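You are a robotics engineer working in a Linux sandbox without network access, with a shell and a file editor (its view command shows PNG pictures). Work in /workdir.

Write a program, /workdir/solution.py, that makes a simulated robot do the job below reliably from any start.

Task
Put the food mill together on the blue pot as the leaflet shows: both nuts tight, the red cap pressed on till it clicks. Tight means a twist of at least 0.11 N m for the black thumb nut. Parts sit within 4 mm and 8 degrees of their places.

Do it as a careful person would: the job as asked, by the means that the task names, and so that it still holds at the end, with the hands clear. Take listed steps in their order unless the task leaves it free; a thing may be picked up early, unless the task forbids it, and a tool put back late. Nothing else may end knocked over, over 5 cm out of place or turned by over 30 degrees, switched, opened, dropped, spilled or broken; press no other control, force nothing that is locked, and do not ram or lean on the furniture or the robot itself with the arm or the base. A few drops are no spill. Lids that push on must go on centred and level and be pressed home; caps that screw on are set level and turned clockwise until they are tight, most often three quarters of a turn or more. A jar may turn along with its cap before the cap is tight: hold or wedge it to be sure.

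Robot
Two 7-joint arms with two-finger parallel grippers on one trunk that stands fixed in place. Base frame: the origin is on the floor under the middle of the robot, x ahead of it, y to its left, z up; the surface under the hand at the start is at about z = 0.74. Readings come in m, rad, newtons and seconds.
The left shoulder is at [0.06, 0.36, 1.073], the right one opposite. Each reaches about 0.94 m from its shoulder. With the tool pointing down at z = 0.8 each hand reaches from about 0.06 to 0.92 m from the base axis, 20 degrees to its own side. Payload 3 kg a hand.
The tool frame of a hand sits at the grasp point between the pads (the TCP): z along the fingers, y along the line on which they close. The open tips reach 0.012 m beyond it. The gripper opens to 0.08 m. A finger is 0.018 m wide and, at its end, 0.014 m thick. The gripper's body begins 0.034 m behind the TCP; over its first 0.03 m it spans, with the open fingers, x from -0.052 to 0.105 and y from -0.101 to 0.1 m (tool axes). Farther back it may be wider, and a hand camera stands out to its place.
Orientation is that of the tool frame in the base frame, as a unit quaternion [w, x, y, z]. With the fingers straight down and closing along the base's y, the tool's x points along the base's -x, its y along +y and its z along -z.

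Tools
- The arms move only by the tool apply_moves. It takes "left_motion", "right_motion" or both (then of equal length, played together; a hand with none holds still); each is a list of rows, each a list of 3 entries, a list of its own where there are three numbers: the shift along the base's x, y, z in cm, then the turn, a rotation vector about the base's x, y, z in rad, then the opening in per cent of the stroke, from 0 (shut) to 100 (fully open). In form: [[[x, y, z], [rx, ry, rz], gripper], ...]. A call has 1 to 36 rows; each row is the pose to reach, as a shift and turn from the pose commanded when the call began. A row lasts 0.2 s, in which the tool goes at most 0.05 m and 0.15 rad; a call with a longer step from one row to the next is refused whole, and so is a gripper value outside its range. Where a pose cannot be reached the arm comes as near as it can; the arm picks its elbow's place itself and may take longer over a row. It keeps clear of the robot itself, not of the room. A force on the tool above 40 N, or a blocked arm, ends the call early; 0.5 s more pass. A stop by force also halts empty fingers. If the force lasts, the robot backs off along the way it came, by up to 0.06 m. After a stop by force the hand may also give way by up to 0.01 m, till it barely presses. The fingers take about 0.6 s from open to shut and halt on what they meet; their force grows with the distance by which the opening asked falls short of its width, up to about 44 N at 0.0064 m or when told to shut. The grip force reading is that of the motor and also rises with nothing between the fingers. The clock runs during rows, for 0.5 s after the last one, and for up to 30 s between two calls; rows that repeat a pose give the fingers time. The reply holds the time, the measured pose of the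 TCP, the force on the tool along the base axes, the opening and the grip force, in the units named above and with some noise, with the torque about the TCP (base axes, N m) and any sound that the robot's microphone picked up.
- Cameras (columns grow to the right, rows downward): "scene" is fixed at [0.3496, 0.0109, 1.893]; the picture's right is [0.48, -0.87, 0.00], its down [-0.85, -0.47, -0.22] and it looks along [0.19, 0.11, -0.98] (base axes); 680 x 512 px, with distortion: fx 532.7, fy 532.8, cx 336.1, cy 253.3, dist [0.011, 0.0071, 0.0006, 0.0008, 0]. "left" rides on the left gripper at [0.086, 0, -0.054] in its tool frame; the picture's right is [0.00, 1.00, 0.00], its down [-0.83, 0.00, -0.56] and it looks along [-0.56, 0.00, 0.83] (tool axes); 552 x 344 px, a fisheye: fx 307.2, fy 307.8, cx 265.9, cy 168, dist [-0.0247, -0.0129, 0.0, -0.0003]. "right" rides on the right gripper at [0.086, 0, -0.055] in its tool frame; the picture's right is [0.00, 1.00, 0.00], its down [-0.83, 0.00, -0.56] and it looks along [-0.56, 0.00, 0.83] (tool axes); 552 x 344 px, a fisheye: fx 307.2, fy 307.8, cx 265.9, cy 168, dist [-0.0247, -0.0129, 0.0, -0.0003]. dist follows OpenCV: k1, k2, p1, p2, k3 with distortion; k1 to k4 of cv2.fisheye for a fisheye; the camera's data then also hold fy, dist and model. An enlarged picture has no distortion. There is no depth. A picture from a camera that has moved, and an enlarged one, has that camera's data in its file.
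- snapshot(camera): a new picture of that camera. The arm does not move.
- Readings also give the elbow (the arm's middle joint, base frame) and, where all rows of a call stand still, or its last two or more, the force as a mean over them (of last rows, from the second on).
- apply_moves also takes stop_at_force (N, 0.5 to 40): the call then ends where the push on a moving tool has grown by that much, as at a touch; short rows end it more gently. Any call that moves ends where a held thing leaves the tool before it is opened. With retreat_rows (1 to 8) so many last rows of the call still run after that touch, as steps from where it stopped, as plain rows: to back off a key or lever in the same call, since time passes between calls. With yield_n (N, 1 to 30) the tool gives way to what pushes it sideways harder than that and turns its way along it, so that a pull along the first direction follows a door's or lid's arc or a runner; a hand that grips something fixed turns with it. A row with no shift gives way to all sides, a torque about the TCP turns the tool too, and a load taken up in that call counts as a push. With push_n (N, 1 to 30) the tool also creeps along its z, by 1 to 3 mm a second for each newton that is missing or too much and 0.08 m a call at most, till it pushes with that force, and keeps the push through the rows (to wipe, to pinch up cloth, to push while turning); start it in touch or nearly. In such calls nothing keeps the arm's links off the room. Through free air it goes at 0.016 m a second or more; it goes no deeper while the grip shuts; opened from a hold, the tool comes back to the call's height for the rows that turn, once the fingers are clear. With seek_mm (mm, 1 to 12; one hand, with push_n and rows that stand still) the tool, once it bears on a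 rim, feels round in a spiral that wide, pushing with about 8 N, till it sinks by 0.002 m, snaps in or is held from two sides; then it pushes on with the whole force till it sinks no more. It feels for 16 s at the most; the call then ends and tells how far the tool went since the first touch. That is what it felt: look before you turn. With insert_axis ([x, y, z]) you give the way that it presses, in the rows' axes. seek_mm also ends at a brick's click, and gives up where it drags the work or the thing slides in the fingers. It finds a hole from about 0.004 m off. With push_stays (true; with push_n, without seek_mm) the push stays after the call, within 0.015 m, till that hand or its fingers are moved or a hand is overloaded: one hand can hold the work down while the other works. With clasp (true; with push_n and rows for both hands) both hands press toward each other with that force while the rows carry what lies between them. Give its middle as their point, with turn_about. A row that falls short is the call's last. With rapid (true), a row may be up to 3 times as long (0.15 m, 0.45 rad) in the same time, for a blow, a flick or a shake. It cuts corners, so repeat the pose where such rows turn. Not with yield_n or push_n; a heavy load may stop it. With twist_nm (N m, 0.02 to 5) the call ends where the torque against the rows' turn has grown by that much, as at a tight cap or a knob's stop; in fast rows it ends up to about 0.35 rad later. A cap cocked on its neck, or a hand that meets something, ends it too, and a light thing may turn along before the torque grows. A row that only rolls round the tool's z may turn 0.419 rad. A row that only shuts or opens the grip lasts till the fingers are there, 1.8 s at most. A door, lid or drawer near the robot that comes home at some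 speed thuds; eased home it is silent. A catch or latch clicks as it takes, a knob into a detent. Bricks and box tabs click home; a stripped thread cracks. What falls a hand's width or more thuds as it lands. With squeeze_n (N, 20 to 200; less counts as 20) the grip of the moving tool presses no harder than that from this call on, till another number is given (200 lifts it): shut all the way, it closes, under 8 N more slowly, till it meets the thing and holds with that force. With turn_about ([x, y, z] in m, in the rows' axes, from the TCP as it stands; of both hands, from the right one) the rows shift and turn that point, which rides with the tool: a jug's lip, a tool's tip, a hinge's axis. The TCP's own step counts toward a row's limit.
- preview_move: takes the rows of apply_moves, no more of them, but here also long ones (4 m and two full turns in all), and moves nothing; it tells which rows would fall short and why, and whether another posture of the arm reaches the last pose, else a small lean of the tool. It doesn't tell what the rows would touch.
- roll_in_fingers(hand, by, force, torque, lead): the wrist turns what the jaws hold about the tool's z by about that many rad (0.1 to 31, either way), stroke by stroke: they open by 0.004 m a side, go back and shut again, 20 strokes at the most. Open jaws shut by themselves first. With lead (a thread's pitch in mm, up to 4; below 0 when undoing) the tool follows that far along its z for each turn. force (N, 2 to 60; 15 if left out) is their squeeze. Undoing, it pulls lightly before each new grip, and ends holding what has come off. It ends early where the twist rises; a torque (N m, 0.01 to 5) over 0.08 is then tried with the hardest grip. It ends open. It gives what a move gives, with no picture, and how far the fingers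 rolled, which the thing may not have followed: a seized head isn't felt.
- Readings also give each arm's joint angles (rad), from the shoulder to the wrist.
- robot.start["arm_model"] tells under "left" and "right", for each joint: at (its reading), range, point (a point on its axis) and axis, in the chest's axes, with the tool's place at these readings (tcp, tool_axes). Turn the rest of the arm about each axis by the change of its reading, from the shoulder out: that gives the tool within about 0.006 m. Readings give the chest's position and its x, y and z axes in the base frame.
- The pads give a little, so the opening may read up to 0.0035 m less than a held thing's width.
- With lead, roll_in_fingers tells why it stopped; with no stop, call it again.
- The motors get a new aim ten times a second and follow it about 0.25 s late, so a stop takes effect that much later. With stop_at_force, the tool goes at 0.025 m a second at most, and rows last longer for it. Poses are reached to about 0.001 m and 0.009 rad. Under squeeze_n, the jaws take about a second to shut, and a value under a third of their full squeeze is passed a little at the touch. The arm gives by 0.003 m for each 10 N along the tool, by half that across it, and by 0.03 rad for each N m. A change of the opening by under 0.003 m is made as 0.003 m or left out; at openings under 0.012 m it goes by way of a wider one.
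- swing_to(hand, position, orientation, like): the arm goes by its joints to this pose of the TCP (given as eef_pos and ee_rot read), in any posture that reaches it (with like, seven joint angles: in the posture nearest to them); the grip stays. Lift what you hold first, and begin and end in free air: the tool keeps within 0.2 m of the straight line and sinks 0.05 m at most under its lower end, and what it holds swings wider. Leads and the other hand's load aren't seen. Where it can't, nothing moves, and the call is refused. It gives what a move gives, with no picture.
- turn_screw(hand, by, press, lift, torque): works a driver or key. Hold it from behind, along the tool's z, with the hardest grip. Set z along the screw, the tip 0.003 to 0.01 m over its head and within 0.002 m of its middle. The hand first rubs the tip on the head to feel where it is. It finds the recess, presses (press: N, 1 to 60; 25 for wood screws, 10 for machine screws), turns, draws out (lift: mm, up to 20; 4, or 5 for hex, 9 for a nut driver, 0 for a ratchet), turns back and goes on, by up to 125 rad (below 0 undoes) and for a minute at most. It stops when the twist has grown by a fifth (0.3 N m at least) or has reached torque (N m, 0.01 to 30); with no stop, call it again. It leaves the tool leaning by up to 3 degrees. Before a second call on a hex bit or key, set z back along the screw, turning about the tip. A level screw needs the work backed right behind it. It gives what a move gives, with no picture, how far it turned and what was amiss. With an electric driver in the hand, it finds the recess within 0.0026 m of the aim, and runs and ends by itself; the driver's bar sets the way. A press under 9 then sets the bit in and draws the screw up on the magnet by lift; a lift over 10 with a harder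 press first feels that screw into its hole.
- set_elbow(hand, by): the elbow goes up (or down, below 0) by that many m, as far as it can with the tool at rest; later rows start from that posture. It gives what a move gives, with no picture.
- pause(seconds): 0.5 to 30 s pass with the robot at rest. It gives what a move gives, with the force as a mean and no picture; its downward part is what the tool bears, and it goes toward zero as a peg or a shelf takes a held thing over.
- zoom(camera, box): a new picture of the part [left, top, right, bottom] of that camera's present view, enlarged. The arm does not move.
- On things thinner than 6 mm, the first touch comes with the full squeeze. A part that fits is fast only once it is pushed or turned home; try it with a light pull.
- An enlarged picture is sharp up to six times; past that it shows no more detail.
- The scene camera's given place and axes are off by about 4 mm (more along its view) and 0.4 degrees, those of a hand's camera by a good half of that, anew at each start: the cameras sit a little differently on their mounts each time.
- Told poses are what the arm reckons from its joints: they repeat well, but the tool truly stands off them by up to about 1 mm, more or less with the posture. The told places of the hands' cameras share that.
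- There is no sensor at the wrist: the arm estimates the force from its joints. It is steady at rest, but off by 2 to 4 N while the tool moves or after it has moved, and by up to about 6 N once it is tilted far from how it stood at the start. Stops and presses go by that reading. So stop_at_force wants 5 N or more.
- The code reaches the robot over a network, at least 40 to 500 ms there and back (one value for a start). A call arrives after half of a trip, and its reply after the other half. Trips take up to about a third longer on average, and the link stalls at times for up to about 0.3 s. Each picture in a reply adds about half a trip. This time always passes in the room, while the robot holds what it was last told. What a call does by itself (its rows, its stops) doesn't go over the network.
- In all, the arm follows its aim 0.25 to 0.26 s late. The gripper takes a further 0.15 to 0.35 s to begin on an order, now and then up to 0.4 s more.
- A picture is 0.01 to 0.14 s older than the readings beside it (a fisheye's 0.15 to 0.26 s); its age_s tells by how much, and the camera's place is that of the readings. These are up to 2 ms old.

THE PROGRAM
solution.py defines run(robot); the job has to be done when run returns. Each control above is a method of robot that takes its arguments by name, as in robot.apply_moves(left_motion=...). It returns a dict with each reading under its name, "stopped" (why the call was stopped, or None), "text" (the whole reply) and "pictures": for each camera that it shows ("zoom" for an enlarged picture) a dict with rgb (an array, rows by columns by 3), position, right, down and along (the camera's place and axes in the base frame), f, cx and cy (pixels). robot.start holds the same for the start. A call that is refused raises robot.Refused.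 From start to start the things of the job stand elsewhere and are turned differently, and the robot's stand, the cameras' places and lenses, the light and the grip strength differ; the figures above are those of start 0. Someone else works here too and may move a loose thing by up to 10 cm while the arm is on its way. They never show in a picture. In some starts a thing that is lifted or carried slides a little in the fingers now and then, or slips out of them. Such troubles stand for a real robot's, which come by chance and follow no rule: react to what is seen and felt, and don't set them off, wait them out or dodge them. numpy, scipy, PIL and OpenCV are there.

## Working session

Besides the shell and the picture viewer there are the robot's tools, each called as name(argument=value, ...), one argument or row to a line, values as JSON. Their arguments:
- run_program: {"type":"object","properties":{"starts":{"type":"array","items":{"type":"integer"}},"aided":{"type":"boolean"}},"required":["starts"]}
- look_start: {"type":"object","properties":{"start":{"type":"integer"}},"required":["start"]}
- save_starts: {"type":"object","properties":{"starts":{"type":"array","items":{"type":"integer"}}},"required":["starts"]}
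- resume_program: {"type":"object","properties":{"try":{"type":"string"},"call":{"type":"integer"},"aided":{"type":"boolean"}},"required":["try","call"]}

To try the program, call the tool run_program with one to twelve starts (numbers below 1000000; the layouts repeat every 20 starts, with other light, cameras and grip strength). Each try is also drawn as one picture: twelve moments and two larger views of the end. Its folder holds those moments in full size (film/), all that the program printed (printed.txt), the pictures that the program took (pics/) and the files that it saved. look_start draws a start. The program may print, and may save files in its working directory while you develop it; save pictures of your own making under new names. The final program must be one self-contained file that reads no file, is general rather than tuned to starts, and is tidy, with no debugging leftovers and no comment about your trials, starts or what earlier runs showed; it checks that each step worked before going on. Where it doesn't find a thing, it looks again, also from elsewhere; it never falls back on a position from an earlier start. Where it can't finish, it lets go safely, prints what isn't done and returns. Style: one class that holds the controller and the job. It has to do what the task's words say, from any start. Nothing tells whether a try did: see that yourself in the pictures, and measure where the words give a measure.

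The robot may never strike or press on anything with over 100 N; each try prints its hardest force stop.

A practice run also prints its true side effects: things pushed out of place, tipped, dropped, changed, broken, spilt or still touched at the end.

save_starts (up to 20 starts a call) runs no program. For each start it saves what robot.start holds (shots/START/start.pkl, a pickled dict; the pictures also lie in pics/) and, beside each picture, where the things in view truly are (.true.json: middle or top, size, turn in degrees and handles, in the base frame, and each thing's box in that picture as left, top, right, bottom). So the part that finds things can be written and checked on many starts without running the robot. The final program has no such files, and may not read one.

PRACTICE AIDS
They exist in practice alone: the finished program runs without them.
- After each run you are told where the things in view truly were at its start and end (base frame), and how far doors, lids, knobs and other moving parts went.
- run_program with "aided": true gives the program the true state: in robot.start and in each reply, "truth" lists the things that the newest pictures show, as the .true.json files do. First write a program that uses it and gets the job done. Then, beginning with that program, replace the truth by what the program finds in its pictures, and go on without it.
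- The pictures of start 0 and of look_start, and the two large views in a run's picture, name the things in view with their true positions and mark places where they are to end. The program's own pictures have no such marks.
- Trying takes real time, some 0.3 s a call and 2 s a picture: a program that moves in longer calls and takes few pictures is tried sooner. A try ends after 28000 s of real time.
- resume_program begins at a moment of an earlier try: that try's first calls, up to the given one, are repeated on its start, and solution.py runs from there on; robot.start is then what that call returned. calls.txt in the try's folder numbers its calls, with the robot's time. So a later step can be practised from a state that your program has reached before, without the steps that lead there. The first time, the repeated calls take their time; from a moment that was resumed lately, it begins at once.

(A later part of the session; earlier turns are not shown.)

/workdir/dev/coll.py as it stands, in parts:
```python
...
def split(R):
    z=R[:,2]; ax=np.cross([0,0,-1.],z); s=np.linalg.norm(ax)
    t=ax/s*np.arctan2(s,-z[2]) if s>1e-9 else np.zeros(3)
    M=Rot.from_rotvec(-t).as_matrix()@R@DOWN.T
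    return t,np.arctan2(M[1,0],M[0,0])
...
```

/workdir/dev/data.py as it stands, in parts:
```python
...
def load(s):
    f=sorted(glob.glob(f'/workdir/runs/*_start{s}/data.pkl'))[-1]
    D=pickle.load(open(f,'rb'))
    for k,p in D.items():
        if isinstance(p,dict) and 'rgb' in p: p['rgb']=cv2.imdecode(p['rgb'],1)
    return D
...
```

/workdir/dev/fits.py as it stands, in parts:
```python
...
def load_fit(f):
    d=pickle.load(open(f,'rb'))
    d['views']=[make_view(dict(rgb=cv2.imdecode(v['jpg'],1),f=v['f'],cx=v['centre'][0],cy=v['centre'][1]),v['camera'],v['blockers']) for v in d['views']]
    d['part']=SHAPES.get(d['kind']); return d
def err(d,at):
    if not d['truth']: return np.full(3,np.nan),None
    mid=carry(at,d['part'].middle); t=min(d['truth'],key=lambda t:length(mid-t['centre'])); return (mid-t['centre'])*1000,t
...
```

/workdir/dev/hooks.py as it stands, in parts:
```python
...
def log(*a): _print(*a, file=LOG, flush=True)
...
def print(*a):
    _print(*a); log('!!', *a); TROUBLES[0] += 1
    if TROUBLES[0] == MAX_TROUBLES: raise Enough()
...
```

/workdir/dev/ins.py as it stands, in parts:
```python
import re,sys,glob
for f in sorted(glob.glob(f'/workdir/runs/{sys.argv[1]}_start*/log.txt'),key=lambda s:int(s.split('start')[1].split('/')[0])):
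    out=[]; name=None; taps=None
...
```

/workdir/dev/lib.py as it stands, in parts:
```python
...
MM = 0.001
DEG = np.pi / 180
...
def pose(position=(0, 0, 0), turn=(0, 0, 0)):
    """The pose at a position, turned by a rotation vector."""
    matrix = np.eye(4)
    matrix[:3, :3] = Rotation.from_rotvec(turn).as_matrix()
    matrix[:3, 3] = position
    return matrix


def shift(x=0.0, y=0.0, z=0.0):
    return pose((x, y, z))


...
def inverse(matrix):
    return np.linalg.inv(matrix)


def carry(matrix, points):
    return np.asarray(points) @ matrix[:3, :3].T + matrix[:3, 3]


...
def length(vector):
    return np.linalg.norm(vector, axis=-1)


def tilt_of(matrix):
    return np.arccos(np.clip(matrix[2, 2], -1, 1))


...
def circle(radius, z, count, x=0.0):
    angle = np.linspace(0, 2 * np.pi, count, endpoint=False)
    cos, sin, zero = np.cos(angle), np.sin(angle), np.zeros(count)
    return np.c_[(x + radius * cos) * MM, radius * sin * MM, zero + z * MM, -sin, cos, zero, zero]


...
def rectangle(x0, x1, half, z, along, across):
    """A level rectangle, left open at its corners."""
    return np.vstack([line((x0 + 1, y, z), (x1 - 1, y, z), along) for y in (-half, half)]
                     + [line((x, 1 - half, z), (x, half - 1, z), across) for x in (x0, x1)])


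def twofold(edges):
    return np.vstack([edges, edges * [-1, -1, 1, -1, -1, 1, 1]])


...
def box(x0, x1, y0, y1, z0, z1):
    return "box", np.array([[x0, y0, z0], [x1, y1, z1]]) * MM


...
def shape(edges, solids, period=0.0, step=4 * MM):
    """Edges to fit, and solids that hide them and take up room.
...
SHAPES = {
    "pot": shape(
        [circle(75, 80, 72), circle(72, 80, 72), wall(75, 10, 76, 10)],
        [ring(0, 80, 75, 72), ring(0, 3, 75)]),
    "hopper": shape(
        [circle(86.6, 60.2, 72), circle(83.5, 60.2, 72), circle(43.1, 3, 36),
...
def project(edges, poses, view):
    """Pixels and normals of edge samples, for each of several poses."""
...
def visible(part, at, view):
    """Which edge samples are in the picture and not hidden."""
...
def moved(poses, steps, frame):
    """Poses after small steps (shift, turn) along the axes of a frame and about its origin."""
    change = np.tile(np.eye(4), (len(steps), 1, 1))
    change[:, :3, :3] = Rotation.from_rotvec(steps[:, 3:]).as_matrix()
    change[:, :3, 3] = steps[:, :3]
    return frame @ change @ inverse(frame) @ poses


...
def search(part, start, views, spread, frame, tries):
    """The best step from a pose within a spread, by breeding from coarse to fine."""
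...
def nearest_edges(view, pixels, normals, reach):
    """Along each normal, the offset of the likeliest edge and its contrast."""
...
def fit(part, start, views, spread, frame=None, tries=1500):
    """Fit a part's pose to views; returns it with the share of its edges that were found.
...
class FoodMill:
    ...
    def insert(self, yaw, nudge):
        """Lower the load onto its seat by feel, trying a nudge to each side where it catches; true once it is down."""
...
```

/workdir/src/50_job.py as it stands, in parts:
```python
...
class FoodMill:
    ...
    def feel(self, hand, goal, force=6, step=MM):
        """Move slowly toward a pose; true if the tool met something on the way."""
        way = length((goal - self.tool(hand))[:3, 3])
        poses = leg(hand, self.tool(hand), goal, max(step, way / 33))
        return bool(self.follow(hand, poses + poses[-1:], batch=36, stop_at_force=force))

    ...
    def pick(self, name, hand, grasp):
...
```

View /workdir/pics/m.png

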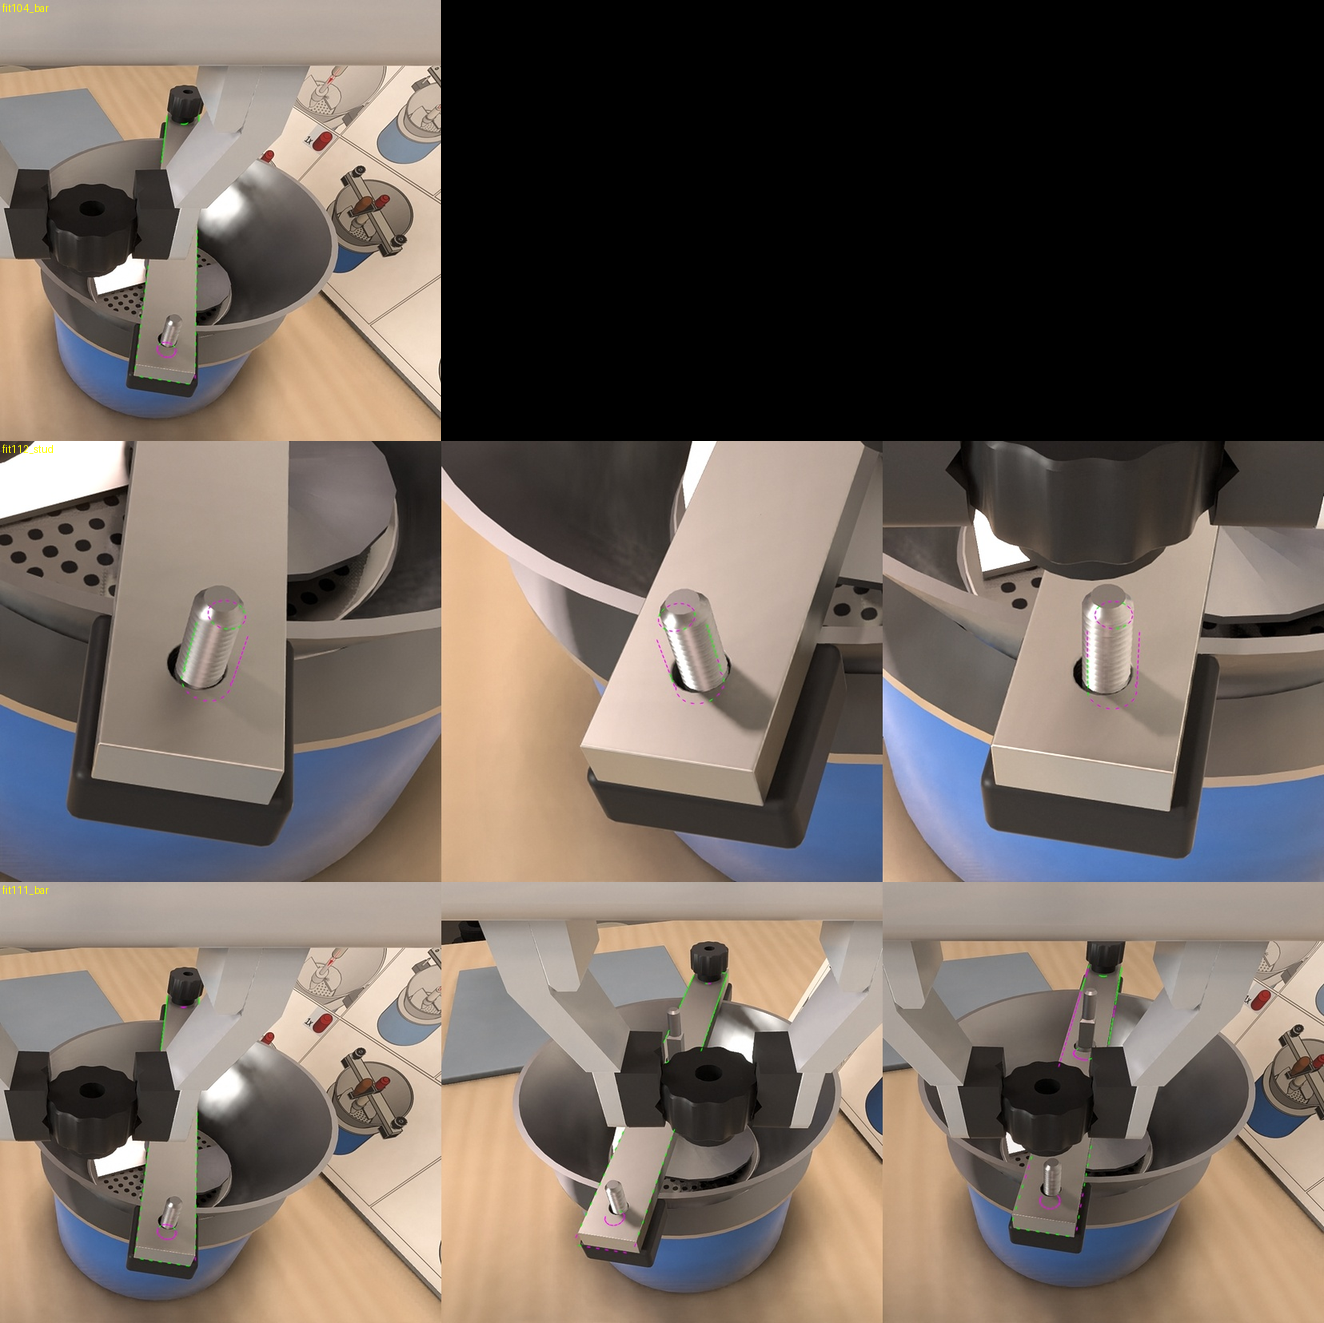

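```bash
cd /workdir && cat > dev/t21.py <<'E'
import sys,os; sys.path.insert(0,'/workdir/dev')
from fits import *
import lib
bar2=shape([rectangle(-112, 112, 11, 8, 44, 8), rectangle(-112, 112, 11, 0.3, 22, 8), circle(5.55, 8, 20), twofold(circle(3.5, 8, 20, x=98.1))],[box(-112, 112, -11, 11, 0, 8)], np.pi)
stud=SHAPES['stud']
def sp(a,b,c,d): return [a*MM,a*MM,b*MM,c*DEG,c*DEG,d*DEG]
groups=[]
for run in sorted(glob.glob('/workdir/runs/02[34]_start*')):
    fs=sorted(glob.glob(run+'/fit*_stud.pkl'))
    for f in fs:
        n=int(re.search(r'fit(\d+)',f)[1]); d=pickle.load(open(f,'rb'))
        if len(d['views'])==1: groups.append([])
        groups[-1].append((f'{run}/fit{n-1:03d}_bar.pkl',f))
if __name__=='__main__':
  for g in groups:
    if len(g)<3: continue
    out=[]; at=None
    for k,(fb,fs) in enumerate(g):
        b=load_fit(fb); s=load_fit(fs)
        if at is None: at=b['start']; side=np.sign((inverse(b['at'])@s['start'])[0,3])
        close=[SimpleNamespace(**{**vars(v),'blockers':w.blockers,'fields':{}}) for v,w in zip(s['views'],b['views'])]
        at,q=fit(bar2,at,b['views']+close,sp(1.5,1,.5,1) if k else sp(5,2,1,5),at@shift(*bar2.middle))
        if k==0: st=at@shift(side*98.1*MM,0,8*MM)
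        for v in s['views']: v.blockers=[(so,at if len(so)==1 and so[0][0]=='box' else pl) for so,pl in v.blockers]
        a2,q2=fit(stud,st,s['views'],sp(2,1,.1,0),st@shift(*stud.middle))
        if q2>.45: st=a2
    print(g[0][0][14:-8],'old',round(b['q'],2),err(b,b['at'])[0],round(s['q'],2),'new',round(q,2),err(b,at)[0],round(q2,2),'stud-hole',(inverse(at)@a2)[:3,3]*1000-[side*98.1,0,8],'new-old',(a2-s['at'])[:3,3]*1000)
E
python3 dev/t21.py
```

```text
023_start0/fit090 old 0.69 [ 0.5 -0.  -0.4] 0.75 new 0.69 [ 0.4 -0.1 -0.4] 0.69 stud-hole [-0.1 -0.2  0.4] new-old [-0. -0.  0.]
023_start0/fit115 old 0.99 [-0.7 -0.  -0.9] 0.85 new 0.93 [-0.5  0.  -1. ] 0.84 stud-hole [-1.1 -1.   0. ] new-old [ 0. -0.  0.]
023_start10/fit083 old 0.99 [-0.7  0.7 -0.4] 0.51 new 0.92 [-0.6  0.7 -0.6] 0.56 stud-hole [-0.6 -1.  -0.1] new-old [-0.  0.  0.]
023_start10/fit122 old 0.92 [ 0.9 -0.4  0.5] 0.69 new 0.82 [1.1 0.  0.1] 0.66 stud-hole [-0.5 -0.7  0. ] new-old [ 0.2 -0.4  0.5]
023_start11/fit121 old 1.0 [-0.3  0.1 -1.1] 0.74 new 0.94 [-0.2  0.2 -1. ] 0.73 stud-hole [0.7 1.  0.4] new-old [-0.  0. -0.]
023_start11/fit146 old 0.98 [-0.2  0.9 -1.3] 0.84 new 0.89 [-0.4  0.3 -1.5] 0.76 stud-hole [0.8 0.7 0.4] new-old [-0.1  0.  -0. ]
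023_start2/fit085 old 0.96 [-0.2 -0.3  0.5] 0.59 new 0.88 [-0.4 -0.4  0.1] 0.6 stud-hole [-0.1  0.8  0.7] new-old [0. 0. 0.]
023_start2/fit113 old 0.93 [0.1 0.2 0. ] 0.55 new 0.62 [-2.5 -3.7  0.1] 0.24 stud-hole [ 1.8 -0.9  0.4] new-old [-0.6 -3.9  0.4]
023_start3/fit086 old 0.99 [-0.3  0.1 -0.9] 0.74 new 0.97 [-0.2  0.1 -1. ] 0.76 stud-hole [-1.1  0.4  0.1] new-old [-0. -0.  0.]
023_start3/fit111 old 0.92 [-0.7  0.   0.4] 0.61 new 0.86 [-0.7  0.1  0.2] 0.61 stud-hole [-0.3  0.2 -0. ] new-old [-0.  0. -0.]
023_start5/fit083 old 0.99 [-0.  -0.3 -0.5] 0.77 new 0.9 [ 0.  -0.  -0.3] 0.76 stud-hole [-0.   0.8  0.1] new-old [-0.  -0.  -0.1]
023_start5/fit154 old 0.98 [-0.   0.8 -0.6] 0.57 new 0.91 [-0.   0.7 -0.6] 0.59 stud-hole [-0.   0.5  0. ] new-old [-0.  -0.   0.1]
023_start6/fit102 old 0.99 [-0.1 -0.4 -0.4] 0.53 new 0.87 [-0.  -0.1 -0.1] 0.56 stud-hole [-0.5  1.   0.3] new-old [-0.   0.   0.2]
023_start7/fit081 old 0.98 [-0.3  0.4  0.5] 0.5 new 0.89 [-0.3 -0.   0.2] 0.52 stud-hole [-1.  -0.3 -0.4] new-old [-0. -0. -0.]
023_start7/fit128 old 0.97 [ 0.2 -0.  -0.3] 0.76 new 0.86 [ 0.2  0.2 -0.4] 0.71 stud-hole [-0.2  1.  -0.2] new-old [ 0.   0.1 -0. ]
023_start8/fit109 old 0.97 [-0.5  0.3 -0.1] 0.62 new 0.89 [-0.5  0.7  0.1] 0.64 stud-hole [0.  0.9 0.1] new-old [-0. -0. -0.]
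023_start8/fit135 old 0.71 [-1.8 -5.1 -1.4] 0.28 new 0.79 [-0.6 -0.4 -2.1] 0.52 stud-hole [ 0.9  0.4 -0.5] new-old [ 0.3  3.7 -1.2]
023_start8/fit147 old 0.82 [-0.4 -0.4 -1.9] 0.61 new 0.72 [-0.4 -0.5 -2.1] 0.61 stud-hole [ 0.9  0.2 -0.7] new-old [0.  0.  0.1]
024_start1/fit085 old 0.97 [-0.5  0.9  0.1] 0.44 new 0.89 [-0.4  0.8 -0.1] 0.47 stud-hole [-0.1  0.3  0. ] new-old [-0.  -0.1 -0.1]
024_start1/fit107 old 0.97 [ 0.5  0.1 -0.3] 0.65 new 0.82 [ 0.6  0.3 -0.5] 0.61 stud-hole [ 0.7  0.5 -0. ] new-old [0. 0. 0.]
024_start12/fit082 old 0.89 [ 0.8 -0.7  0.5] 0.73 new 0.81 [ 0.8 -0.6  0.4] 0.7 stud-hole [-1.   0.3 -0.3] new-old [-0.   0.  -0.1]
024_start12/fit104 old 0.95 [-0.6  1.2  0.5] 0.84 new 0.86 [-0.6  1.1  0.7] 0.76 stud-hole [-0.7 -0.5  0.1] new-old [-0.  0.  0.]
024_start13/fit099 old 0.98 [ 0.3 -0.4 -0.5] 0.62 new 0.86 [ 0.5 -0.6 -0.8] 0.64 stud-hole [-0.  -0.2 -0.5] new-old [-0.  0.  0.]
024_start13/fit166 old 0.95 [-0.4 -0.8 -0.5] 0.69 new 0.88 [-0.3 -0.7 -0.6] 0.64 stud-hole [-0.7 -0.3 -0.2] new-old [-0.  -0.   0.1]
024_start14/fit106 old 0.97 [0.1 1.2 0.2] 0.68 new 0.9 [ 0.1  0.9 -0. ] 0.64 stud-hole [-0.7  0.2 -0.6] new-old [-0.  -0.  -0.1]
024_start14/fit128 old 0.99 [0.5 1.1 0.1] 0.68 new 0.9 [0.5 1.1 0.1] 0.71 stud-hole [-0.3  0.4  0.2] new-old [-0.  0. -0.]
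024_start15/fit109 old 0.96 [-0.6  0.1 -0.6] 0.6 new 0.92 [-0.3  0.4 -0.6] 0.55 stud-hole [-0.1  0.2 -0. ] new-old [-0.   0.  -0.1]
024_start17/fit086 old 0.97 [ 0.6 -0.9 -0.8] 0.7 new 0.87 [ 0.8 -0.4 -0.7] 0.66 stud-hole [-0.2  0.4 -0. ] new-old [ 0.1 -0.1 -0.2]
024_start17/fit144 old 0.75 [-0.9 -5.1 -0.3] 0.17 new 0.63 [-1.1 -5.4 -0.5] 0.61 stud-hole [ 5.1  0.7 -0.1] new-old [-0.5  4.3 -1.1]
024_start17/fit156 old 0.78 [-1.2 -4.8 -0.6] 0.5 new 0.86 [ 0.7 -0.4 -1.4] 0.65 stud-hole [ 0.1  0.7 -0. ] new-old [ 0.3  0.5 -0.7]
024_start18/fit131 old 0.97 [-0.8  0.6 -1.5] 0.7 new 0.9 [-0.7  1.1 -1. ] 0.7 stud-hole [-0.3  0.9 -0.1] new-old [-0.  0.  0.]
024_start18/fit163 old 0.94 [ 1.5 -0.4  1.1] 0.76 new 0.88 [ 1.4 -0.5  1. ] 0.76 stud-hole [-0.6  0.4 -0.2] new-old [-0. -0.  0.]
024_start19/fit082 old 0.94 [ 0.  -0.1 -0.3] 0.59 new 0.82 [ 0.1  0.2 -0.3] 0.62 stud-hole [ 0.1  0.  -0.1] new-old [-0.  -0.  -0.1]
024_start19/fit104 old 0.67 [-1.2 -4.4 -0.1] 0.34 new 0.58 [-1.1 -4.4 -0. ] 0.36 stud-hole [ 1.9 -1.1  1. ] new-old [ 0.1  0.1 -0.1]
024_start19/fit116 old 0.72 [-1.4 -4.5  0.5] 0.3 new 0.66 [-1.6 -4.9  0.3] 0.34 stud-hole [1.  0.5 1. ] new-old [-0.   0.   0.1]
024_start19/fit131 old 0.81 [-1.5 -4.8 -0.1] 0.25 new 0.67 [-1.2 -4.3  0.1] 0.37 stud-hole [ 1.6 -0.9  1.2] new-old [ 4.4 -0.1 -2.3]
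024_start19/fit143 old 0.78 [-1.7 -5.3  1. ] 0.35 new 0.66 [-1.6 -5.1  0.8] 0.34 stud-hole [0.9 0.4 0.9] new-old [-0.   0.1 -0.1]
024_start19/fit158 old 0.81 [-1.6 -4.7  0.6] 0.34 new 0.63 [-1.9 -5.4  1.3] 0.28 stud-hole [-0.9  0.8  2.6] new-old [-3.3 -2.5  3. ]
024_start19/fit170 old 0.82 [-1.3 -4.4  0.3] 0.3 new 0.68 [-1.4 -4.3 -0.2] 0.35 stud-hole [0.7 0.4 1.1] new-old [-0.   0.  -0.8]
024_start19/fit187 old 0.77 [-1.5 -5.5  1.3] 0.38 new 0.64 [-1.5 -5.3  1.2] 0.43 stud-hole [ 2.7 -0.3 -0.9] new-old [-1.8  0.7  0. ]
024_start19/fit199 old 0.81 [-1.4 -4.8  0.7] 0.37 new 0.71 [-1.4 -4.8  0.7] 0.64 stud-hole [ 5.3 -0.5  0.1] new-old [ 2.7  3.8 -1.1]
024_start19/fit214 old 0.77 [-1.4 -4.3 -0.4] 0.31 new 0.65 [-1.2 -4.2 -0.2] 0.34 stud-hole [0.6 0.4 1.9] new-old [-0.  0. -0.]
024_start19/fit226 old 0.76 [-1.2 -4.6  0.7] 0.33 new 0.66 [-1.3 -4.7  0.8] 0.64 stud-hole [ 5.5 -0.5  0.1] new-old [ 2.7  3.8 -0.6]
024_start4/fit100 old 0.99 [-0.   0.1 -0.5] 0.66 new 0.93 [ 0.1  0.2 -0.5] 0.64 stud-hole [ 0.3 -0.5 -0.1] new-old [-0. -0. -0.]
024_start4/fit132 old 0.98 [-0.2  0.5 -0.4] 0.46 new 0.91 [-0.   0.6 -0.5] 0.6 stud-hole [0.4 0.6 0.1] new-old [-0.6  0.2  0.7]
024_start6/fit086 old 0.99 [-0.3 -0.4 -0.1] 0.59 new 0.94 [-0.3 -0.4 -0.1] 0.62 stud-hole [-0.1  0.9  0.1] new-old [-0.  0. -0.]
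024_start6/fit134 old 0.98 [-0.2 -0.5 -0.3] 0.7 new 0.9 [-0.3 -0.9 -0.4] 0.7 stud-hole [0.2 1.  0.3] new-old [-0. -0.  0.]
024_start9/fit124 old 0.85 [ 1.1 -0.7 -0.7] 0.62 new 0.76 [ 0.8  0.5 -0.4] 0.66 stud-hole [-0.7  0.5  0.6] new-old [-0. -0. -0.]
024_start9/fit146 old 0.98 [ 0.6  1.5 -0.3] 0.71 new 0.9 [ 0.6  1.4 -0.2] 0.68 stud-hole [-1.5 -0.4 -0.6] new-old [ 0. -0.  0.]
```

```bash
cd /workdir && cat > dev/t22.py <<'E'
import sys; sys.path.insert(0,'/workdir/dev')
from t21 import *
H=SHAPES['hopper']; Bs=SHAPES['bar']
mill=shape([circle(86.6, 60.2, 72), circle(83.5, 60.2, 72), rectangle(-112,112,11,68,44,6)], H.solids[:5]+[box(-112,112,-11,11,60,68)], np.pi)
for g in groups:
    if len(g)<3: continue
    at=None; qs=[]
    for k,(fb,fs) in enumerate(g):
        b=load_fit(fb); s=load_fit(fs)
        if at is None: at=b['start']@shift(z=-60*MM); side=np.sign((inverse(b['at'])@s['start'])[0,3])
        for v in b['views']: v.blockers=[(so,pl) for so,pl in v.blockers if not (len(so)==7 and so[0][0]=='ring')]
        at,q=fit(mill,at,b['views'],sp(1.5,1,.5,1) if k else sp(5,2,1,5),at@shift(*mill.middle))
        if k==0: st=at@shift(side*98.1*MM,0,68*MM); wide=s['start']
        for v in s['views']: v.blockers=[(so,at@shift(z=60*MM) if len(so)==1 and so[0][0]=='box' else pl) for so,pl in v.blockers]
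        a2,q2=fit(stud,st,s['views'],sp(2,1,.1,0),st@shift(*stud.middle))
        if q2>.45: st=a2
        qs.append(round(q2,2))
    bar=at@shift(z=60*MM)
    print(g[0][0][14:-8],'old',round(b['q'],2),err(b,b['at'])[0],round(s['q'],2),'new',round(q,2),err(b,bar)[0],*qs,'stud-hole',(inverse(bar)@a2)[:3,3]*1000-[side*98.1,0,8],'new-old',(a2-s['at'])[:3,3]*1000)
E
python3 dev/t22.py | sed -E 's/ +/ /g'
```

```text
023_start0/fit090 old 0.69 [ 0.5 -0. -0.4] 0.75 new 0.53 [ 0.1 -0.5 -0.4] 0.78 0.68 0.73 stud-hole [ 0.4 -0.2 0.3] new-old [-0. -0.1 -0.1]
023_start0/fit115 old 0.99 [-0.7 -0. -0.9] 0.85 new 0.93 [-0.5 -0.8 -1.6] 0.96 0.76 0.79 stud-hole [-0.5 -0.5 1. ] new-old [ 0. -0. 0.1]
023_start10/fit083 old 0.99 [-0.7 0.7 -0.4] 0.51 new 0.87 [-0.8 -1.3 -1.6] 0.65 0.57 0.53 stud-hole [ 1.3 -0.5 0.7] new-old [ 0. -0. -0.1]
023_start10/fit122 old 0.92 [ 0.9 -0.4 0.5] 0.69 new 0.89 [ 1.1 0.2 -0.5] 0.85 0.78 0.65 stud-hole [-0.6 -0.8 0.2] new-old [ 0.2 -0.5 0.5]
023_start11/fit121 old 1.0 [-0.3 0.1 -1.1] 0.74 new 0.91 [-0.1 1.1 -0.9] 0.84 0.83 0.78 stud-hole [-0.1 0.4 -0.4] new-old [-0. 0. -0.]
023_start11/fit146 old 0.98 [-0.2 0.9 -1.3] 0.84 new 0.88 [-0.3 1.5 -1.1] 0.82 0.73 0.74 stud-hole [-0.3 0.6 0.4] new-old [-0.1 0. -0. ]
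023_start2/fit085 old 0.96 [-0.2 -0.3 0.5] 0.59 new 0.81 [-1.1 -0.6 -0.9] 0.51 0.57 0.61 stud-hole [0.3 0.7 0.9] new-old [-0. 0. -0.]
023_start2/fit113 old 0.93 [0.1 0.2 0. ] 0.55 new 0.79 [ 0.1 2. -0.9] 0.7 0.58 0.53 stud-hole [-0.8 0.7 0.5] new-old [0. 0.1 0. ]
023_start3/fit086 old 0.99 [-0.3 0.1 -0.9] 0.74 new 0.96 [-1. -1. -1.2] 0.87 0.91 0.73 stud-hole [ 0.3 0.1 -0.2] new-old [-0. 0. -0.]
023_start3/fit111 old 0.92 [-0.7 0. 0.4] 0.61 new 0.78 [-1.2 0.4 -0.5] 0.73 0.78 0.62 stud-hole [-0.4 0.2 -0.2] new-old [-0.1 0. 0. ]
023_start5/fit083 old 0.99 [-0. -0.3 -0.5] 0.77 new 0.9 [-0.3 -0.1 -0.4] 0.73 0.77 0.75 stud-hole [0.2 0.3 0.1] new-old [-0.1 0. -0. ]
023_start5/fit154 old 0.98 [-0. 0.8 -0.6] 0.57 new 0.91 [-0.1 0.8 -0.9] 0.67 0.77 0.57 stud-hole [-0.1 0.2 0. ] new-old [-0.1 -0. 0.1]
023_start6/fit102 old 0.99 [-0.1 -0.4 -0.4] 0.53 new 0.88 [-0.4 -0.2 -0. ] 0.69 0.66 0.52 stud-hole [-0.1 0.4 -0.4] new-old [-0. 0. -0.]
023_start7/fit081 old 0.98 [-0.3 0.4 0.5] 0.5 new 0.9 [-0.9 -1.3 -0.4] 0.71 0.57 0.53 stud-hole [0.4 0. 0.2] new-old [-0. -0. -0.1]
023_start7/fit128 old 0.97 [ 0.2 -0. -0.3] 0.76 new 0.88 [-0. 0.8 -1. ] 0.87 0.84 0.69 stud-hole [-0.6 0.9 0.1] new-old [-0. 0.1 0. ]
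023_start8/fit109 old 0.97 [-0.5 0.3 -0.1] 0.62 new 0.88 [-0.6 -0.2 -0.2] 0.78 0.77 0.66 stud-hole [0.9 1. 0.6] new-old [-0. 0. -0.]
023_start8/fit135 old 0.71 [-1.8 -5.1 -1.4] 0.28 new 0.9 [-0.6 1. -2.3] 0.73 0.7 0.6 stud-hole [-0.7 0.1 0.2] new-old [ 0.3 3.5 -0.9]
023_start8/fit147 old 0.82 [-0.4 -0.4 -1.9] 0.61 new 0.84 [-0.2 1.1 -2.2] 0.71 0.75 0.66 stud-hole [-0.8 0.4 0.3] new-old [-0.1 0. 0.1]
024_start1/fit085 old 0.97 [-0.5 0.9 0.1] 0.44 new 0.95 [-0.7 -0.5 -1. ] 0.93 0.79 0.45 stud-hole [1.4 0.5 0.6] new-old [-0. -0. -0.]
024_start1/fit107 old 0.97 [ 0.5 0.1 -0.3] 0.65 new 0.91 [ 1.2 1.5 -0.7] 0.83 0.73 0.59 stud-hole [-0.7 0.4 0.1] new-old [-0. 0. 0.]
024_start12/fit082 old 0.89 [ 0.8 -0.7 0.5] 0.73 new 0.8 [0.8 1. 0. ] 0.8 0.78 0.73 stud-hole [ 0.6 0.4 -0.3] new-old [-0. 0. -0.]
024_start12/fit104 old 0.95 [-0.6 1.2 0.5] 0.84 new 0.88 [-0.3 0.9 -0.3] 0.89 0.72 0.79 stud-hole [-0.9 -0.5 0.5] new-old [-0. 0. 0.]
024_start13/fit099 old 0.98 [ 0.3 -0.4 -0.5] 0.62 new 0.93 [ 0.6 0.1 -1.1] 0.8 0.69 0.66 stud-hole [ 0.6 0.2 -0.5] new-old [-0.1 0.1 -0. ]
024_start13/fit166 old 0.95 [-0.4 -0.8 -0.5] 0.69 new 0.89 [-0.2 -0.6 -0.8] 0.74 0.66 0.65 stud-hole [-0.6 -0.1 -0.3] new-old [-0.1 0. -0. ]
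024_start14/fit106 old 0.97 [0.1 1.2 0.2] 0.68 new 0.89 [-0.2 0.4 -0.2] 0.67 0.75 0.69 stud-hole [-0. -0.1 -0.9] new-old [-0. 0. -0.]
024_start14/fit128 old 0.99 [0.5 1.1 0.1] 0.68 new 0.94 [ 0.5 1. -0.4] 0.76 0.73 0.67 stud-hole [-0.3 0.2 0.3] new-old [-0.1 0. -0. ]
024_start15/fit109 old 0.96 [-0.6 0.1 -0.6] 0.6 new 0.91 [-0.6 0.1 -0.9] 0.69 0.78 0.56 stud-hole [ 0.3 -0.1 -0.2] new-old [-0. 0. -0.1]
024_start17/fit086 old 0.97 [ 0.6 -0.9 -0.8] 0.7 new 0.86 [ 0.4 -0.5 -0.6] 0.63 0.66 0.66 stud-hole [ 0.1 -0.3 -0.5] new-old [ 0.1 -0.1 -0.2]
024_start17/fit144 old 0.75 [-0.9 -5.1 -0.3] 0.17 new 0.83 [ 1. 0.3 -0.9] 0.84 0.7 0.58 stud-hole [-0.9 0.5 0.5] new-old [-0.5 4.3 -1.1]
024_start17/fit156 old 0.78 [-1.2 -4.8 -0.6] 0.5 new 0.85 [ 0.8 0.5 -1.1] 0.78 0.78 0.59 stud-hole [-0.7 0.6 0.3] new-old [ 0.3 0.6 -0.7]
024_start18/fit131 old 0.97 [-0.8 0.6 -1.5] 0.7 new 0.88 [-1.3 0.3 -1.4] 0.73 0.7 0.7 stud-hole [0.7 1. 0.5] new-old [ 0. 0. -0.]
024_start18/fit163 old 0.94 [ 1.5 -0.4 1.1] 0.76 new 0.78 [ 0.5 -0.1 -0.1] 0.78 0.79 0.76 stud-hole [-0.4 0.5 -0.4] new-old [-0. 0. -0.]
024_start19/fit082 old 0.94 [ 0. -0.1 -0.3] 0.59 new 0.88 [ 0.1 -0.7 -0.9] 0.72 0.7 0.61 stud-hole [0.9 0. 0.6] new-old [ 0. -0.1 -0.1]
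024_start19/fit104 old 0.67 [-1.2 -4.4 -0.1] 0.34 new 0.81 [ 1.2 0.7 -0.2] 0.91 0.83 0.66 stud-hole [-0.6 -0.4 0.3] new-old [ 0.7 3.1 -1. ]
024_start19/fit116 old 0.72 [-1.4 -4.5 0.5] 0.3 new 0.83 [1. 0.7 0.3] 0.83 0.72 0.73 stud-hole [-0.6 -0.4 -0.1] new-old [ 2.7 3.9 -1. ]
024_start19/fit131 old 0.81 [-1.5 -4.8 -0.1] 0.25 new 0.93 [ 1.2 0.9 -0.1] 0.91 0.78 0.64 stud-hole [-0.3 -0.1 -0.4] new-old [ 5.4 3.6 -3.9]
024_start19/fit143 old 0.78 [-1.7 -5.3 1. ] 0.35 new 0.94 [0.9 0.4 0.2] 0.78 0.75 0.65 stud-hole [-0.7 -0.6 0.2] new-old [ 2.7 3.7 -0.9]
024_start19/fit158 old 0.81 [-1.6 -4.7 0.6] 0.34 new 0.93 [0.8 0.7 0.1] 0.87 0.76 0.62 stud-hole [-0.9 -0.4 0.3] new-old [ 0.8 3. -0.6]
024_start19/fit170 old 0.82 [-1.3 -4.4 0.3] 0.3 new 0.93 [ 1.1 1. -0.1] 0.89 0.87 0.81 stud-hole [-0.6 -0.4 0.2] new-old [ 2.7 3.9 -1.7]
024_start19/fit187 old 0.77 [-1.5 -5.5 1.3] 0.38 new 0.76 [ 1. 1.1 -0. ] 0.84 0.7 0.58 stud-hole [-1.7 -1.1 1.1] new-old [-0.4 2.9 0.7]
024_start19/fit199 old 0.81 [-1.4 -4.8 0.7] 0.37 new 0.93 [1. 0.7 0.1] 0.78 0.76 0.62 stud-hole [-0.8 -0.5 0.2] new-old [ 2.7 3.8 -1.2]
024_start19/fit214 old 0.77 [-1.4 -4.3 -0.4] 0.31 new 0.92 [ 1.2 1.1 -0.5] 0.83 0.76 0.7 stud-hole [-0.5 -0.4 0.2] new-old [ 2.7 3.9 -1.5]
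024_start19/fit226 old 0.76 [-1.2 -4.6 0.7] 0.33 new 0.91 [1.2 0.9 0.1] 0.83 0.77 0.64 stud-hole [-0.7 -0.5 0.4] new-old [ 2.7 3.8 -0.6]
024_start4/fit100 old 0.99 [-0. 0.1 -0.5] 0.66 new 0.95 [ 0.1 -0.2 -1.1] 0.64 0.66 0.64 stud-hole [ 0.7 -0.5 0.3] new-old [-0. 0. -0.]
024_start4/fit132 old 0.98 [-0.2 0.5 -0.4] 0.46 new 0.89 [ 0.7 1.1 -1. ] 0.89 0.74 0.62 stud-hole [-0.4 0.7 0.7] new-old [-0.7 0.2 0.7]
024_start6/fit086 old 0.99 [-0.3 -0.4 -0.1] 0.59 new 0.87 [-0.2 -0.1 0. ] 0.71 0.76 0.6 stud-hole [-0.2 0.5 -0.4] new-old [0. 0.2 0.2]
024_start6/fit134 old 0.98 [-0.2 -0.5 -0.3] 0.7 new 0.89 [ 0. -0.5 -0.8] 0.84 0.88 0.67 stud-hole [-0.3 0.5 -0.1] new-old [-0.1 0. -0.1]
024_start9/fit124 old 0.85 [ 1.1 -0.7 -0.7] 0.62 new 0.82 [ 1.2 -1.1 -0.8] 0.67 0.71 0.64 stud-hole [1. 0.7 0.9] new-old [-0. -0. -0.]
024_start9/fit146 old 0.98 [ 0.6 1.5 -0.3] 0.71 new 0.99 [ 0.7 0.7 -0.7] 0.58 0.57 0.66 stud-hole [-0.9 -0.4 0.2] new-old [-0. -0.1 -0.1]
```

```bash
cd /workdir && cat > dev/t23.py <<'E'
import sys; sys.path.insert(0,'/workdir/dev')
from fits import *
# joint refit of rim radii with multi-view hopper fits
H=SHAPES['hopper']; rows=[]
for f in sorted(glob.glob('/workdir/runs/02[34]_start*/fit*_hopper.pkl')):
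    d=pickle.load(open(f,'rb'))
    if len(d['views'])<3 or d['q']<0.8: continue
    d=load_fit(f); at=d['at']; par=np.zeros(9)
    def edges(p):
        return [circle(86.6+p[0]/MM,60.2,144),circle(83.5+p[1]/MM,60.2,144),circle(43.1+p[2]/MM,3,72)]
    for it in range(5):
        A=[];b=[];W=[]
        fr=pose(carry(at,(0,0,.06)))
        for v in d['views']:
            def px(p): 
                e=np.vstack(edges(p[6:])); return project(e[vis],moved(at,p[None,:6],fr),v)
            part=SimpleNamespace(edges=np.vstack(edges(par[6:])),solids=H.solids); vis=visible(part,moved(at,par[None,:6],fr)[0],v)
            p0,n=px(par); off,c=nearest_edges(v,p0[0],n[0],2.5)
            J=np.array([((px(par+1e-5*e)[0][0]-p0[0])*n[0]).sum(-1)/1e-5 for e in np.eye(9)]).T
            A.append(J);b.append(off);W.append(c**2/(c**2+.05**2)/(1+(off/.75)**2)**2)
        A,b,W=np.vstack(A),np.concatenate(b),np.concatenate(W)
        reg=np.diag(np.array([.005,.005,.005,.02,.02,.01,.003,.003,.003])**-2.)
        par=par+np.linalg.solve(A.T@(A*W[:,None])+reg,A.T@(W*b)-reg@par)
    a=moved(at,par[None,:6],fr)[0]; rows.append(np.r_[at[2,3]*1000,a[2,3]*1000,par[6:]*1000])
rows=np.array(rows); np.set_printoptions(precision=2); print(len(rows),rows.mean(0),rows.std(0)); print(np.corrcoef(rows.T)); print(np.polyfit(rows[:,1]-800,rows[:,2:],1))
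E
python3 dev/t23.py
```

```text
88 [799.07 799.6   -0.46  -0.46  -0.03] [0.34 0.53 0.3  0.29 0.09]
[[ 1.    0.74 -0.31 -0.3  -0.39]
 [ 0.74  1.   -0.84 -0.84 -0.25]
 [-0.31 -0.84  1.    0.99  0.2 ]
 [-0.3  -0.84  0.99  1.    0.2 ]
 [-0.39 -0.25  0.2   0.2   1.  ]]
[[-0.48 -0.47 -0.04]
 [-0.65 -0.65 -0.05]]
```

```bash
cd /workdir && cat > dev/t24.py <<'E'
import sys; sys.path.insert(0,'/workdir/dev')
from fits import *
import collections
R=collections.defaultdict(list)
for f in sorted(glob.glob(f'/workdir/runs/{sys.argv[1]}_start*/fit*.pkl')):
    d=pickle.load(open(f,'rb'))
    if not d['truth'] or d['q']<0.55 or d['kind'] not in SHAPES: continue
    d['part']=SHAPES[d['kind']]; e,t=err(d,d['at'])
    if length(e)>4: continue
    cam=d['views'][-1]['camera']; fw=-cam[:3,1].copy(); fw[2]=0; fw/=length(fw); rt=cam[:3,0]
    held=d['tries'] in (500,9000) or (d['tries']==3000 and d['spread'][1]<1.01*MM)
    key=d['kind'],'held' if held else ('multi' if len(d['views'])>=3 else 'single' if len(d['views'])==1 else 'two')
    R[key].append([e@fw,e@rt,e[2],d['q']])
np.set_printoptions(precision=2)
for k in sorted(R): print(k,len(R[k]),np.mean(R[k],0),np.std(R[k],0))
E
python3 dev/t24.py '02[34]'
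```

```text
('bar', 'held') 124 [-0.34 -0.21 -0.69  0.95] [0.55 0.46 0.46 0.05]
('bar', 'multi') 56 [ 0.29 -0.15 -0.31  0.96] [0.65 0.56 0.57 0.05]
('bar', 'single') 131 [ 0.13 -0.08 -0.48  0.97] [0.63 0.57 0.59 0.04]
('bar', 'two') 55 [ 0.3  -0.16 -0.22  0.95] [0.5  0.52 0.55 0.05]
('cap', 'held') 79 [0.74 0.1  0.43 0.84] [0.66 0.54 0.44 0.07]
('cap', 'multi') 14 [0.43 0.04 0.47 0.73] [0.53 0.55 0.58 0.11]
('cap', 'single') 56 [0.21 0.11 0.13 0.97] [0.46 0.52 0.37 0.03]
('cap', 'two') 14 [0.46 0.05 0.41 0.8 ] [0.57 0.54 0.66 0.12]
('crank', 'held') 95 [-0.14 -0.03 -0.88  0.79] [1.29 0.36 1.19 0.08]
('crank', 'single') 71 [ 0.48 -0.01  0.16  0.85] [0.51 0.45 0.96 0.06]
('disc', 'held') 126 [-0.14  0.16 -0.11  0.94] [0.69 0.5  0.5  0.06]
('disc', 'multi') 40 [-0.13 -0.01 -0.45  0.75] [0.77 0.66 0.63 0.08]
('disc', 'single') 95 [-0.19  0.18 -0.39  0.95] [0.73 0.64 0.99 0.08]
('disc', 'two') 22 [-0.43 -0.25 -1.12  0.87] [0.88 0.72 0.79 0.11]
('hopper', 'held') 130 [-0.15 -0.18 -0.61  0.87] [0.55 0.51 0.51 0.04]
('hopper', 'multi') 100 [-0.29  0.07 -1.41  0.88] [0.61 0.55 0.34 0.06]
('hopper', 'single') 260 [-0.44 -0.07 -1.87  0.93] [0.62 0.6  0.79 0.05]
('hopper', 'two') 100 [-0.29  0.04 -1.42  0.89] [0.63 0.58 0.34 0.05]
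('nut', 'held') 292 [-0.56  0.16 -0.33  0.88] [0.51 0.39 0.52 0.03]
('nut', 'multi') 77 [ 0.2   0.02 -0.16  0.66] [0.5  0.52 0.39 0.06]
('nut', 'single') 252 [-0.08 -0.02 -0.26  0.78] [0.7  0.54 0.75 0.05]
('nut', 'two') 73 [ 0.14 -0.03 -0.18  0.71] [0.46 0.51 0.38 0.07]
('paddle', 'held') 132 [ 0.49  0.01 -0.01  0.94] [0.44 0.49 0.47 0.04]
('paddle', 'multi') 220 [0.12 0.02 0.1  0.83] [0.63 0.53 0.5  0.06]
('paddle', 'single') 75 [0.26 0.02 0.05 0.91] [0.64 0.71 0.49 0.06]
('paddle', 'two') 110 [0.33 0.17 0.41 0.89] [0.59 0.57 0.44 0.05]
('pot', 'multi') 22 [-0.11 -0.25 -0.28  0.84] [0.67 0.36 0.38 0.1 ]
('pot', 'single') 44 [-0.04 -0.19 -0.28  0.96] [0.54 0.51 0.37 0.05]
('pot', 'two') 22 [-0.13 -0.27 -0.28  0.89] [0.68 0.37 0.4  0.08]
('sleeve', 'held') 136 [ 0.16  0.06 -0.03  0.97] [0.6  0.56 0.5  0.03]
('sleeve', 'single') 70 [-0.01  0.14  0.    0.92] [0.54 0.53 0.37 0.08]
```

```bash
cd /workdir && cat > dev/t25.py <<'E'
import re,sys,glob,numpy as np,pickle
sys.path.insert(0,'/workdir/dev')
from fits import *
np.set_printoptions(precision=1,suppress=True,linewidth=200)
want=sys.argv[2]; base=sys.argv[3]
for f in sorted(glob.glob(f'/workdir/runs/{sys.argv[1]}_start*/log.txt')):
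    L=open(f).read().split('\n'); name=None; fits=[]
    for i,l in enumerate(L):
        if l.startswith('pick '): name=l.split('cpu=')[1].split()[1]
        if l.startswith('line_up'): fits=[]
        m=re.match(r'  fit(\d+) #(\d+) (\w+) q=([\d.]+)',l)
        if m: fits.append((int(m[1]),int(m[2]),m[3],float(m[4])))
        if l.startswith('insert') and name==want:
            taps=[]
            for k in L[i+1:]:
                if not k.startswith(' '): break
                if 'stop_at_force' in k: taps.append(np.array(re.search(r'\[([^\]]*)\]',k)[1].split(),float))
            own=[x for x in fits if x[2]==want]; own=[x for x in own if x[1]==own[-1][1]]; pick=own[0]
            for x in own[1:]:
                if x[3]>pick[3]+.04: pick=x
            ld=pickle.load(open(f.replace('log.txt',f'fit{pick[0]:03d}_{want}.pkl'),'rb')); bn=[x for x in fits if x[2]==base][-1]
            bd=pickle.load(open(f.replace('log.txt',f'fit{bn[0]:03d}_{base}.pkl'),'rb'))
            ld['part']=SHAPES[want]; bd['part']=SHAPES[base]
            cam=ld['views'][-1]['camera']; fw=-cam[:3,1].copy(); fw[2]=0; fw/=length(fw); rt=cam[:3,0]; B=np.array([fw,rt])
            el,t=err(ld,ld['at']); eb,tb=err(bd,bd['at'])
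            print(f.split('/')[-2],'q',pick[3],bn[3],'rel err',B@(el-eb),'tilt',round(tilt_of(ld['at'])/DEG,1),t['tilt'],'base',round(tilt_of(bd['at'])/DEG,1),tb['tilt'],[int(t[2]) for t in taps],'end-first',B[:,:2]@(taps[-1]-taps[0])[:2])
E
python3 dev/t25.py '02[34]' sleeve paddle; python3 dev/t25.py '02[34]' crank paddle
```

```text
023_start0 q 0.97 0.85 rel err [-0.3 -0.3] tilt 0.2 0 base 0.2 0 [861] end-first [0. 0.]
023_start10 q 0.89 0.81 rel err [0.3 0.9] tilt 0.2 0 base 0.2 0 [897, 862] end-first [0.2 0.2]
023_start11 q 0.97 0.74 rel err [0.2 0. ] tilt 0.2 0 base 0.4 0 [897, 896, 861] end-first [ 0.8 -0.8]
023_start2 q 0.95 0.77 rel err [ 0.3 -0.7] tilt 0.2 0 base 0.2 0 [861] end-first [0. 0.]
023_start3 q 0.95 0.71 rel err [ 0.5 -0.5] tilt 0.2 0 base 0.3 0 [861] end-first [0. 0.]
023_start5 q 0.93 0.7 rel err [ 1.6 -0.7] tilt 0.2 0 base 0.2 0 [861] end-first [0. 0.]
023_start6 q 0.97 0.77 rel err [ 0.9 -0.1] tilt 0.1 0 base 0.0 0 [896, 896, 862] end-first [1.1 0.7]
023_start7 q 1.0 0.82 rel err [-0.3  0.1] tilt 0.3 0 base 0.2 0 [861] end-first [0. 0.]
023_start8 q 1.0 0.87 rel err [-0.   0.2] tilt 0.4 0 base 0.2 0 [863] end-first [0. 0.]
023_start9 q 0.99 0.85 rel err [-0.2 -0.4] tilt 0.1 0 base 0.2 0 [862] end-first [0. 0.]
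024_start1 q 0.97 0.72 rel err [0.3 1. ] tilt 0.2 0 base 0.2 0 [861] end-first [0. 0.]
024_start12 q 0.96 0.74 rel err [0.3 0.2] tilt 0.2 0 base 0.2 0 [862] end-first [0. 0.]
024_start13 q 0.97 0.81 rel err [0.2 0.4] tilt 0.3 0 base 0.1 0 [861] end-first [0. 0.]
024_start14 q 0.95 0.78 rel err [ 0.5 -0.2] tilt 0.4 0 base 0.1 0 [896, 896, 897, 896, 861] end-first [0.5 0.6]
024_start15 q 0.97 0.85 rel err [ 0.1 -0.4] tilt 0.4 0 base 0.2 0 [861] end-first [0. 0.]
024_start16 q 0.99 0.87 rel err [ 0.6 -0.3] tilt 0.1 0 base 0.3 0 [860] end-first [0. 0.]
024_start17 q 0.97 0.92 rel err [-0.2  0.1] tilt 0.3 0 base 0.3 0 [862] end-first [0. 0.]
024_start18 q 0.99 0.77 rel err [1.1 0.3] tilt 0.0 0 base 0.2 0 [859] end-first [0. 0.]
024_start19 q 0.99 0.76 rel err [0.7 0.4] tilt 0.3 0 base 0.0 0 [896, 896, 896, 896, 896, 861] end-first [ 0.7 -1. ]
024_start4 q 0.99 0.78 rel err [ 1.5 -0.6] tilt 0.2 0 base 0.4 0 [907, 895, 895, 895, 895, 895, 895] end-first [ 0.5 -0.9]
024_start4 q 0.97 0.85 rel err [ 0.  -0.8] tilt 0.4 0 base 0.3 0 [895, 895, 895, 896, 895, 895, 859] end-first [1.2 0.4]
024_start6 q 0.97 0.88 rel err [ 0.3 -0.4] tilt 0.2 0 base 0.2 0 [896, 896, 896, 861] end-first [-0.1  1.1]
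024_start9 q 1.0 0.76 rel err [ 0.2 -0.1] tilt 0.1 0 base 0.3 0 [896, 896, 861] end-first [ 1.  -0.8]
023_start0 q 0.81 0.83 rel err [0.5 0.6] tilt 0.4 0 base 0.1 0 [885] end-first [0. 0.]
023_start11 q 0.76 0.89 rel err [-3.2 -0.4] tilt 0.2 2 base 0.4 0 [908, 908, 908, 908, 909, 909, 908] end-first [-0.8  0.1]
023_start11 q 0.89 0.9 rel err [0.6 0.4] tilt 0.1 2 base 0.3 0 [885] end-first [0. 0.]
023_start2 q 0.94 0.77 rel err [0.1 0.1] tilt 0.2 0 base 0.6 0 [884] end-first [0. 0.]
023_start3 q 0.87 0.83 rel err [ 1.7 -0.5] tilt 0.2 0 base 0.4 0 [885] end-first [0. 0.]
023_start5 q 0.9 0.75 rel err [ 0.9 -0.2] tilt 0.4 0 base 0.3 0 [884] end-first [0. 0.]
023_start7 q 0.82 0.88 rel err [-2.2 -0.2] tilt 0.2 0 base 0.5 0 [907, 907, 883] end-first [-1.   1.2]
023_start8 q 0.86 0.68 rel err [-0.5  0.1] tilt 0.1 0 base 0.5 0 [884] end-first [0. 0.]
024_start1 q 0.87 0.74 rel err [0.1 0.8] tilt 0.0 2 base 0.3 0 [884] end-first [0. 0.]
024_start12 q 0.93 0.85 rel err [0.7 0.5] tilt 0.4 0 base 0.3 0 [884] end-first [0. 0.]
024_start13 q 0.79 0.84 rel err [ 1.3 -0.2] tilt 0.2 0 base 0.2 0 [909, 896, 884] end-first [2.  0.5]
024_start14 q 0.85 0.76 rel err [ 1.2 -0.4] tilt 0.2 1 base 0.3 0 [884] end-first [0. 0.]
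024_start17 q 0.92 0.8 rel err [0.9 0.6] tilt 0.2 0 base 0.1 0 [884] end-first [0. 0.]
024_start18 q 0.87 0.87 rel err [ 0.7 -0.5] tilt 0.1 0 base 0.3 0 [885] end-first [0. 0.]
024_start4 q 0.86 0.81 rel err [-0.1 -0.4] tilt 0.4 1 base 0.5 0 [884] end-first [0. 0.]
024_start4 q 0.79 0.81 rel err [ 1.5 -0. ] tilt 0.2 2 base 0.4 0 [909, 909, 885] end-first [ 1.2 -0.5]
024_start6 q 0.81 0.72 rel err [ 0.5 -0.5] tilt 0.2 2 base 0.3 0 [897, 886] end-first [0.2 0.6]
```

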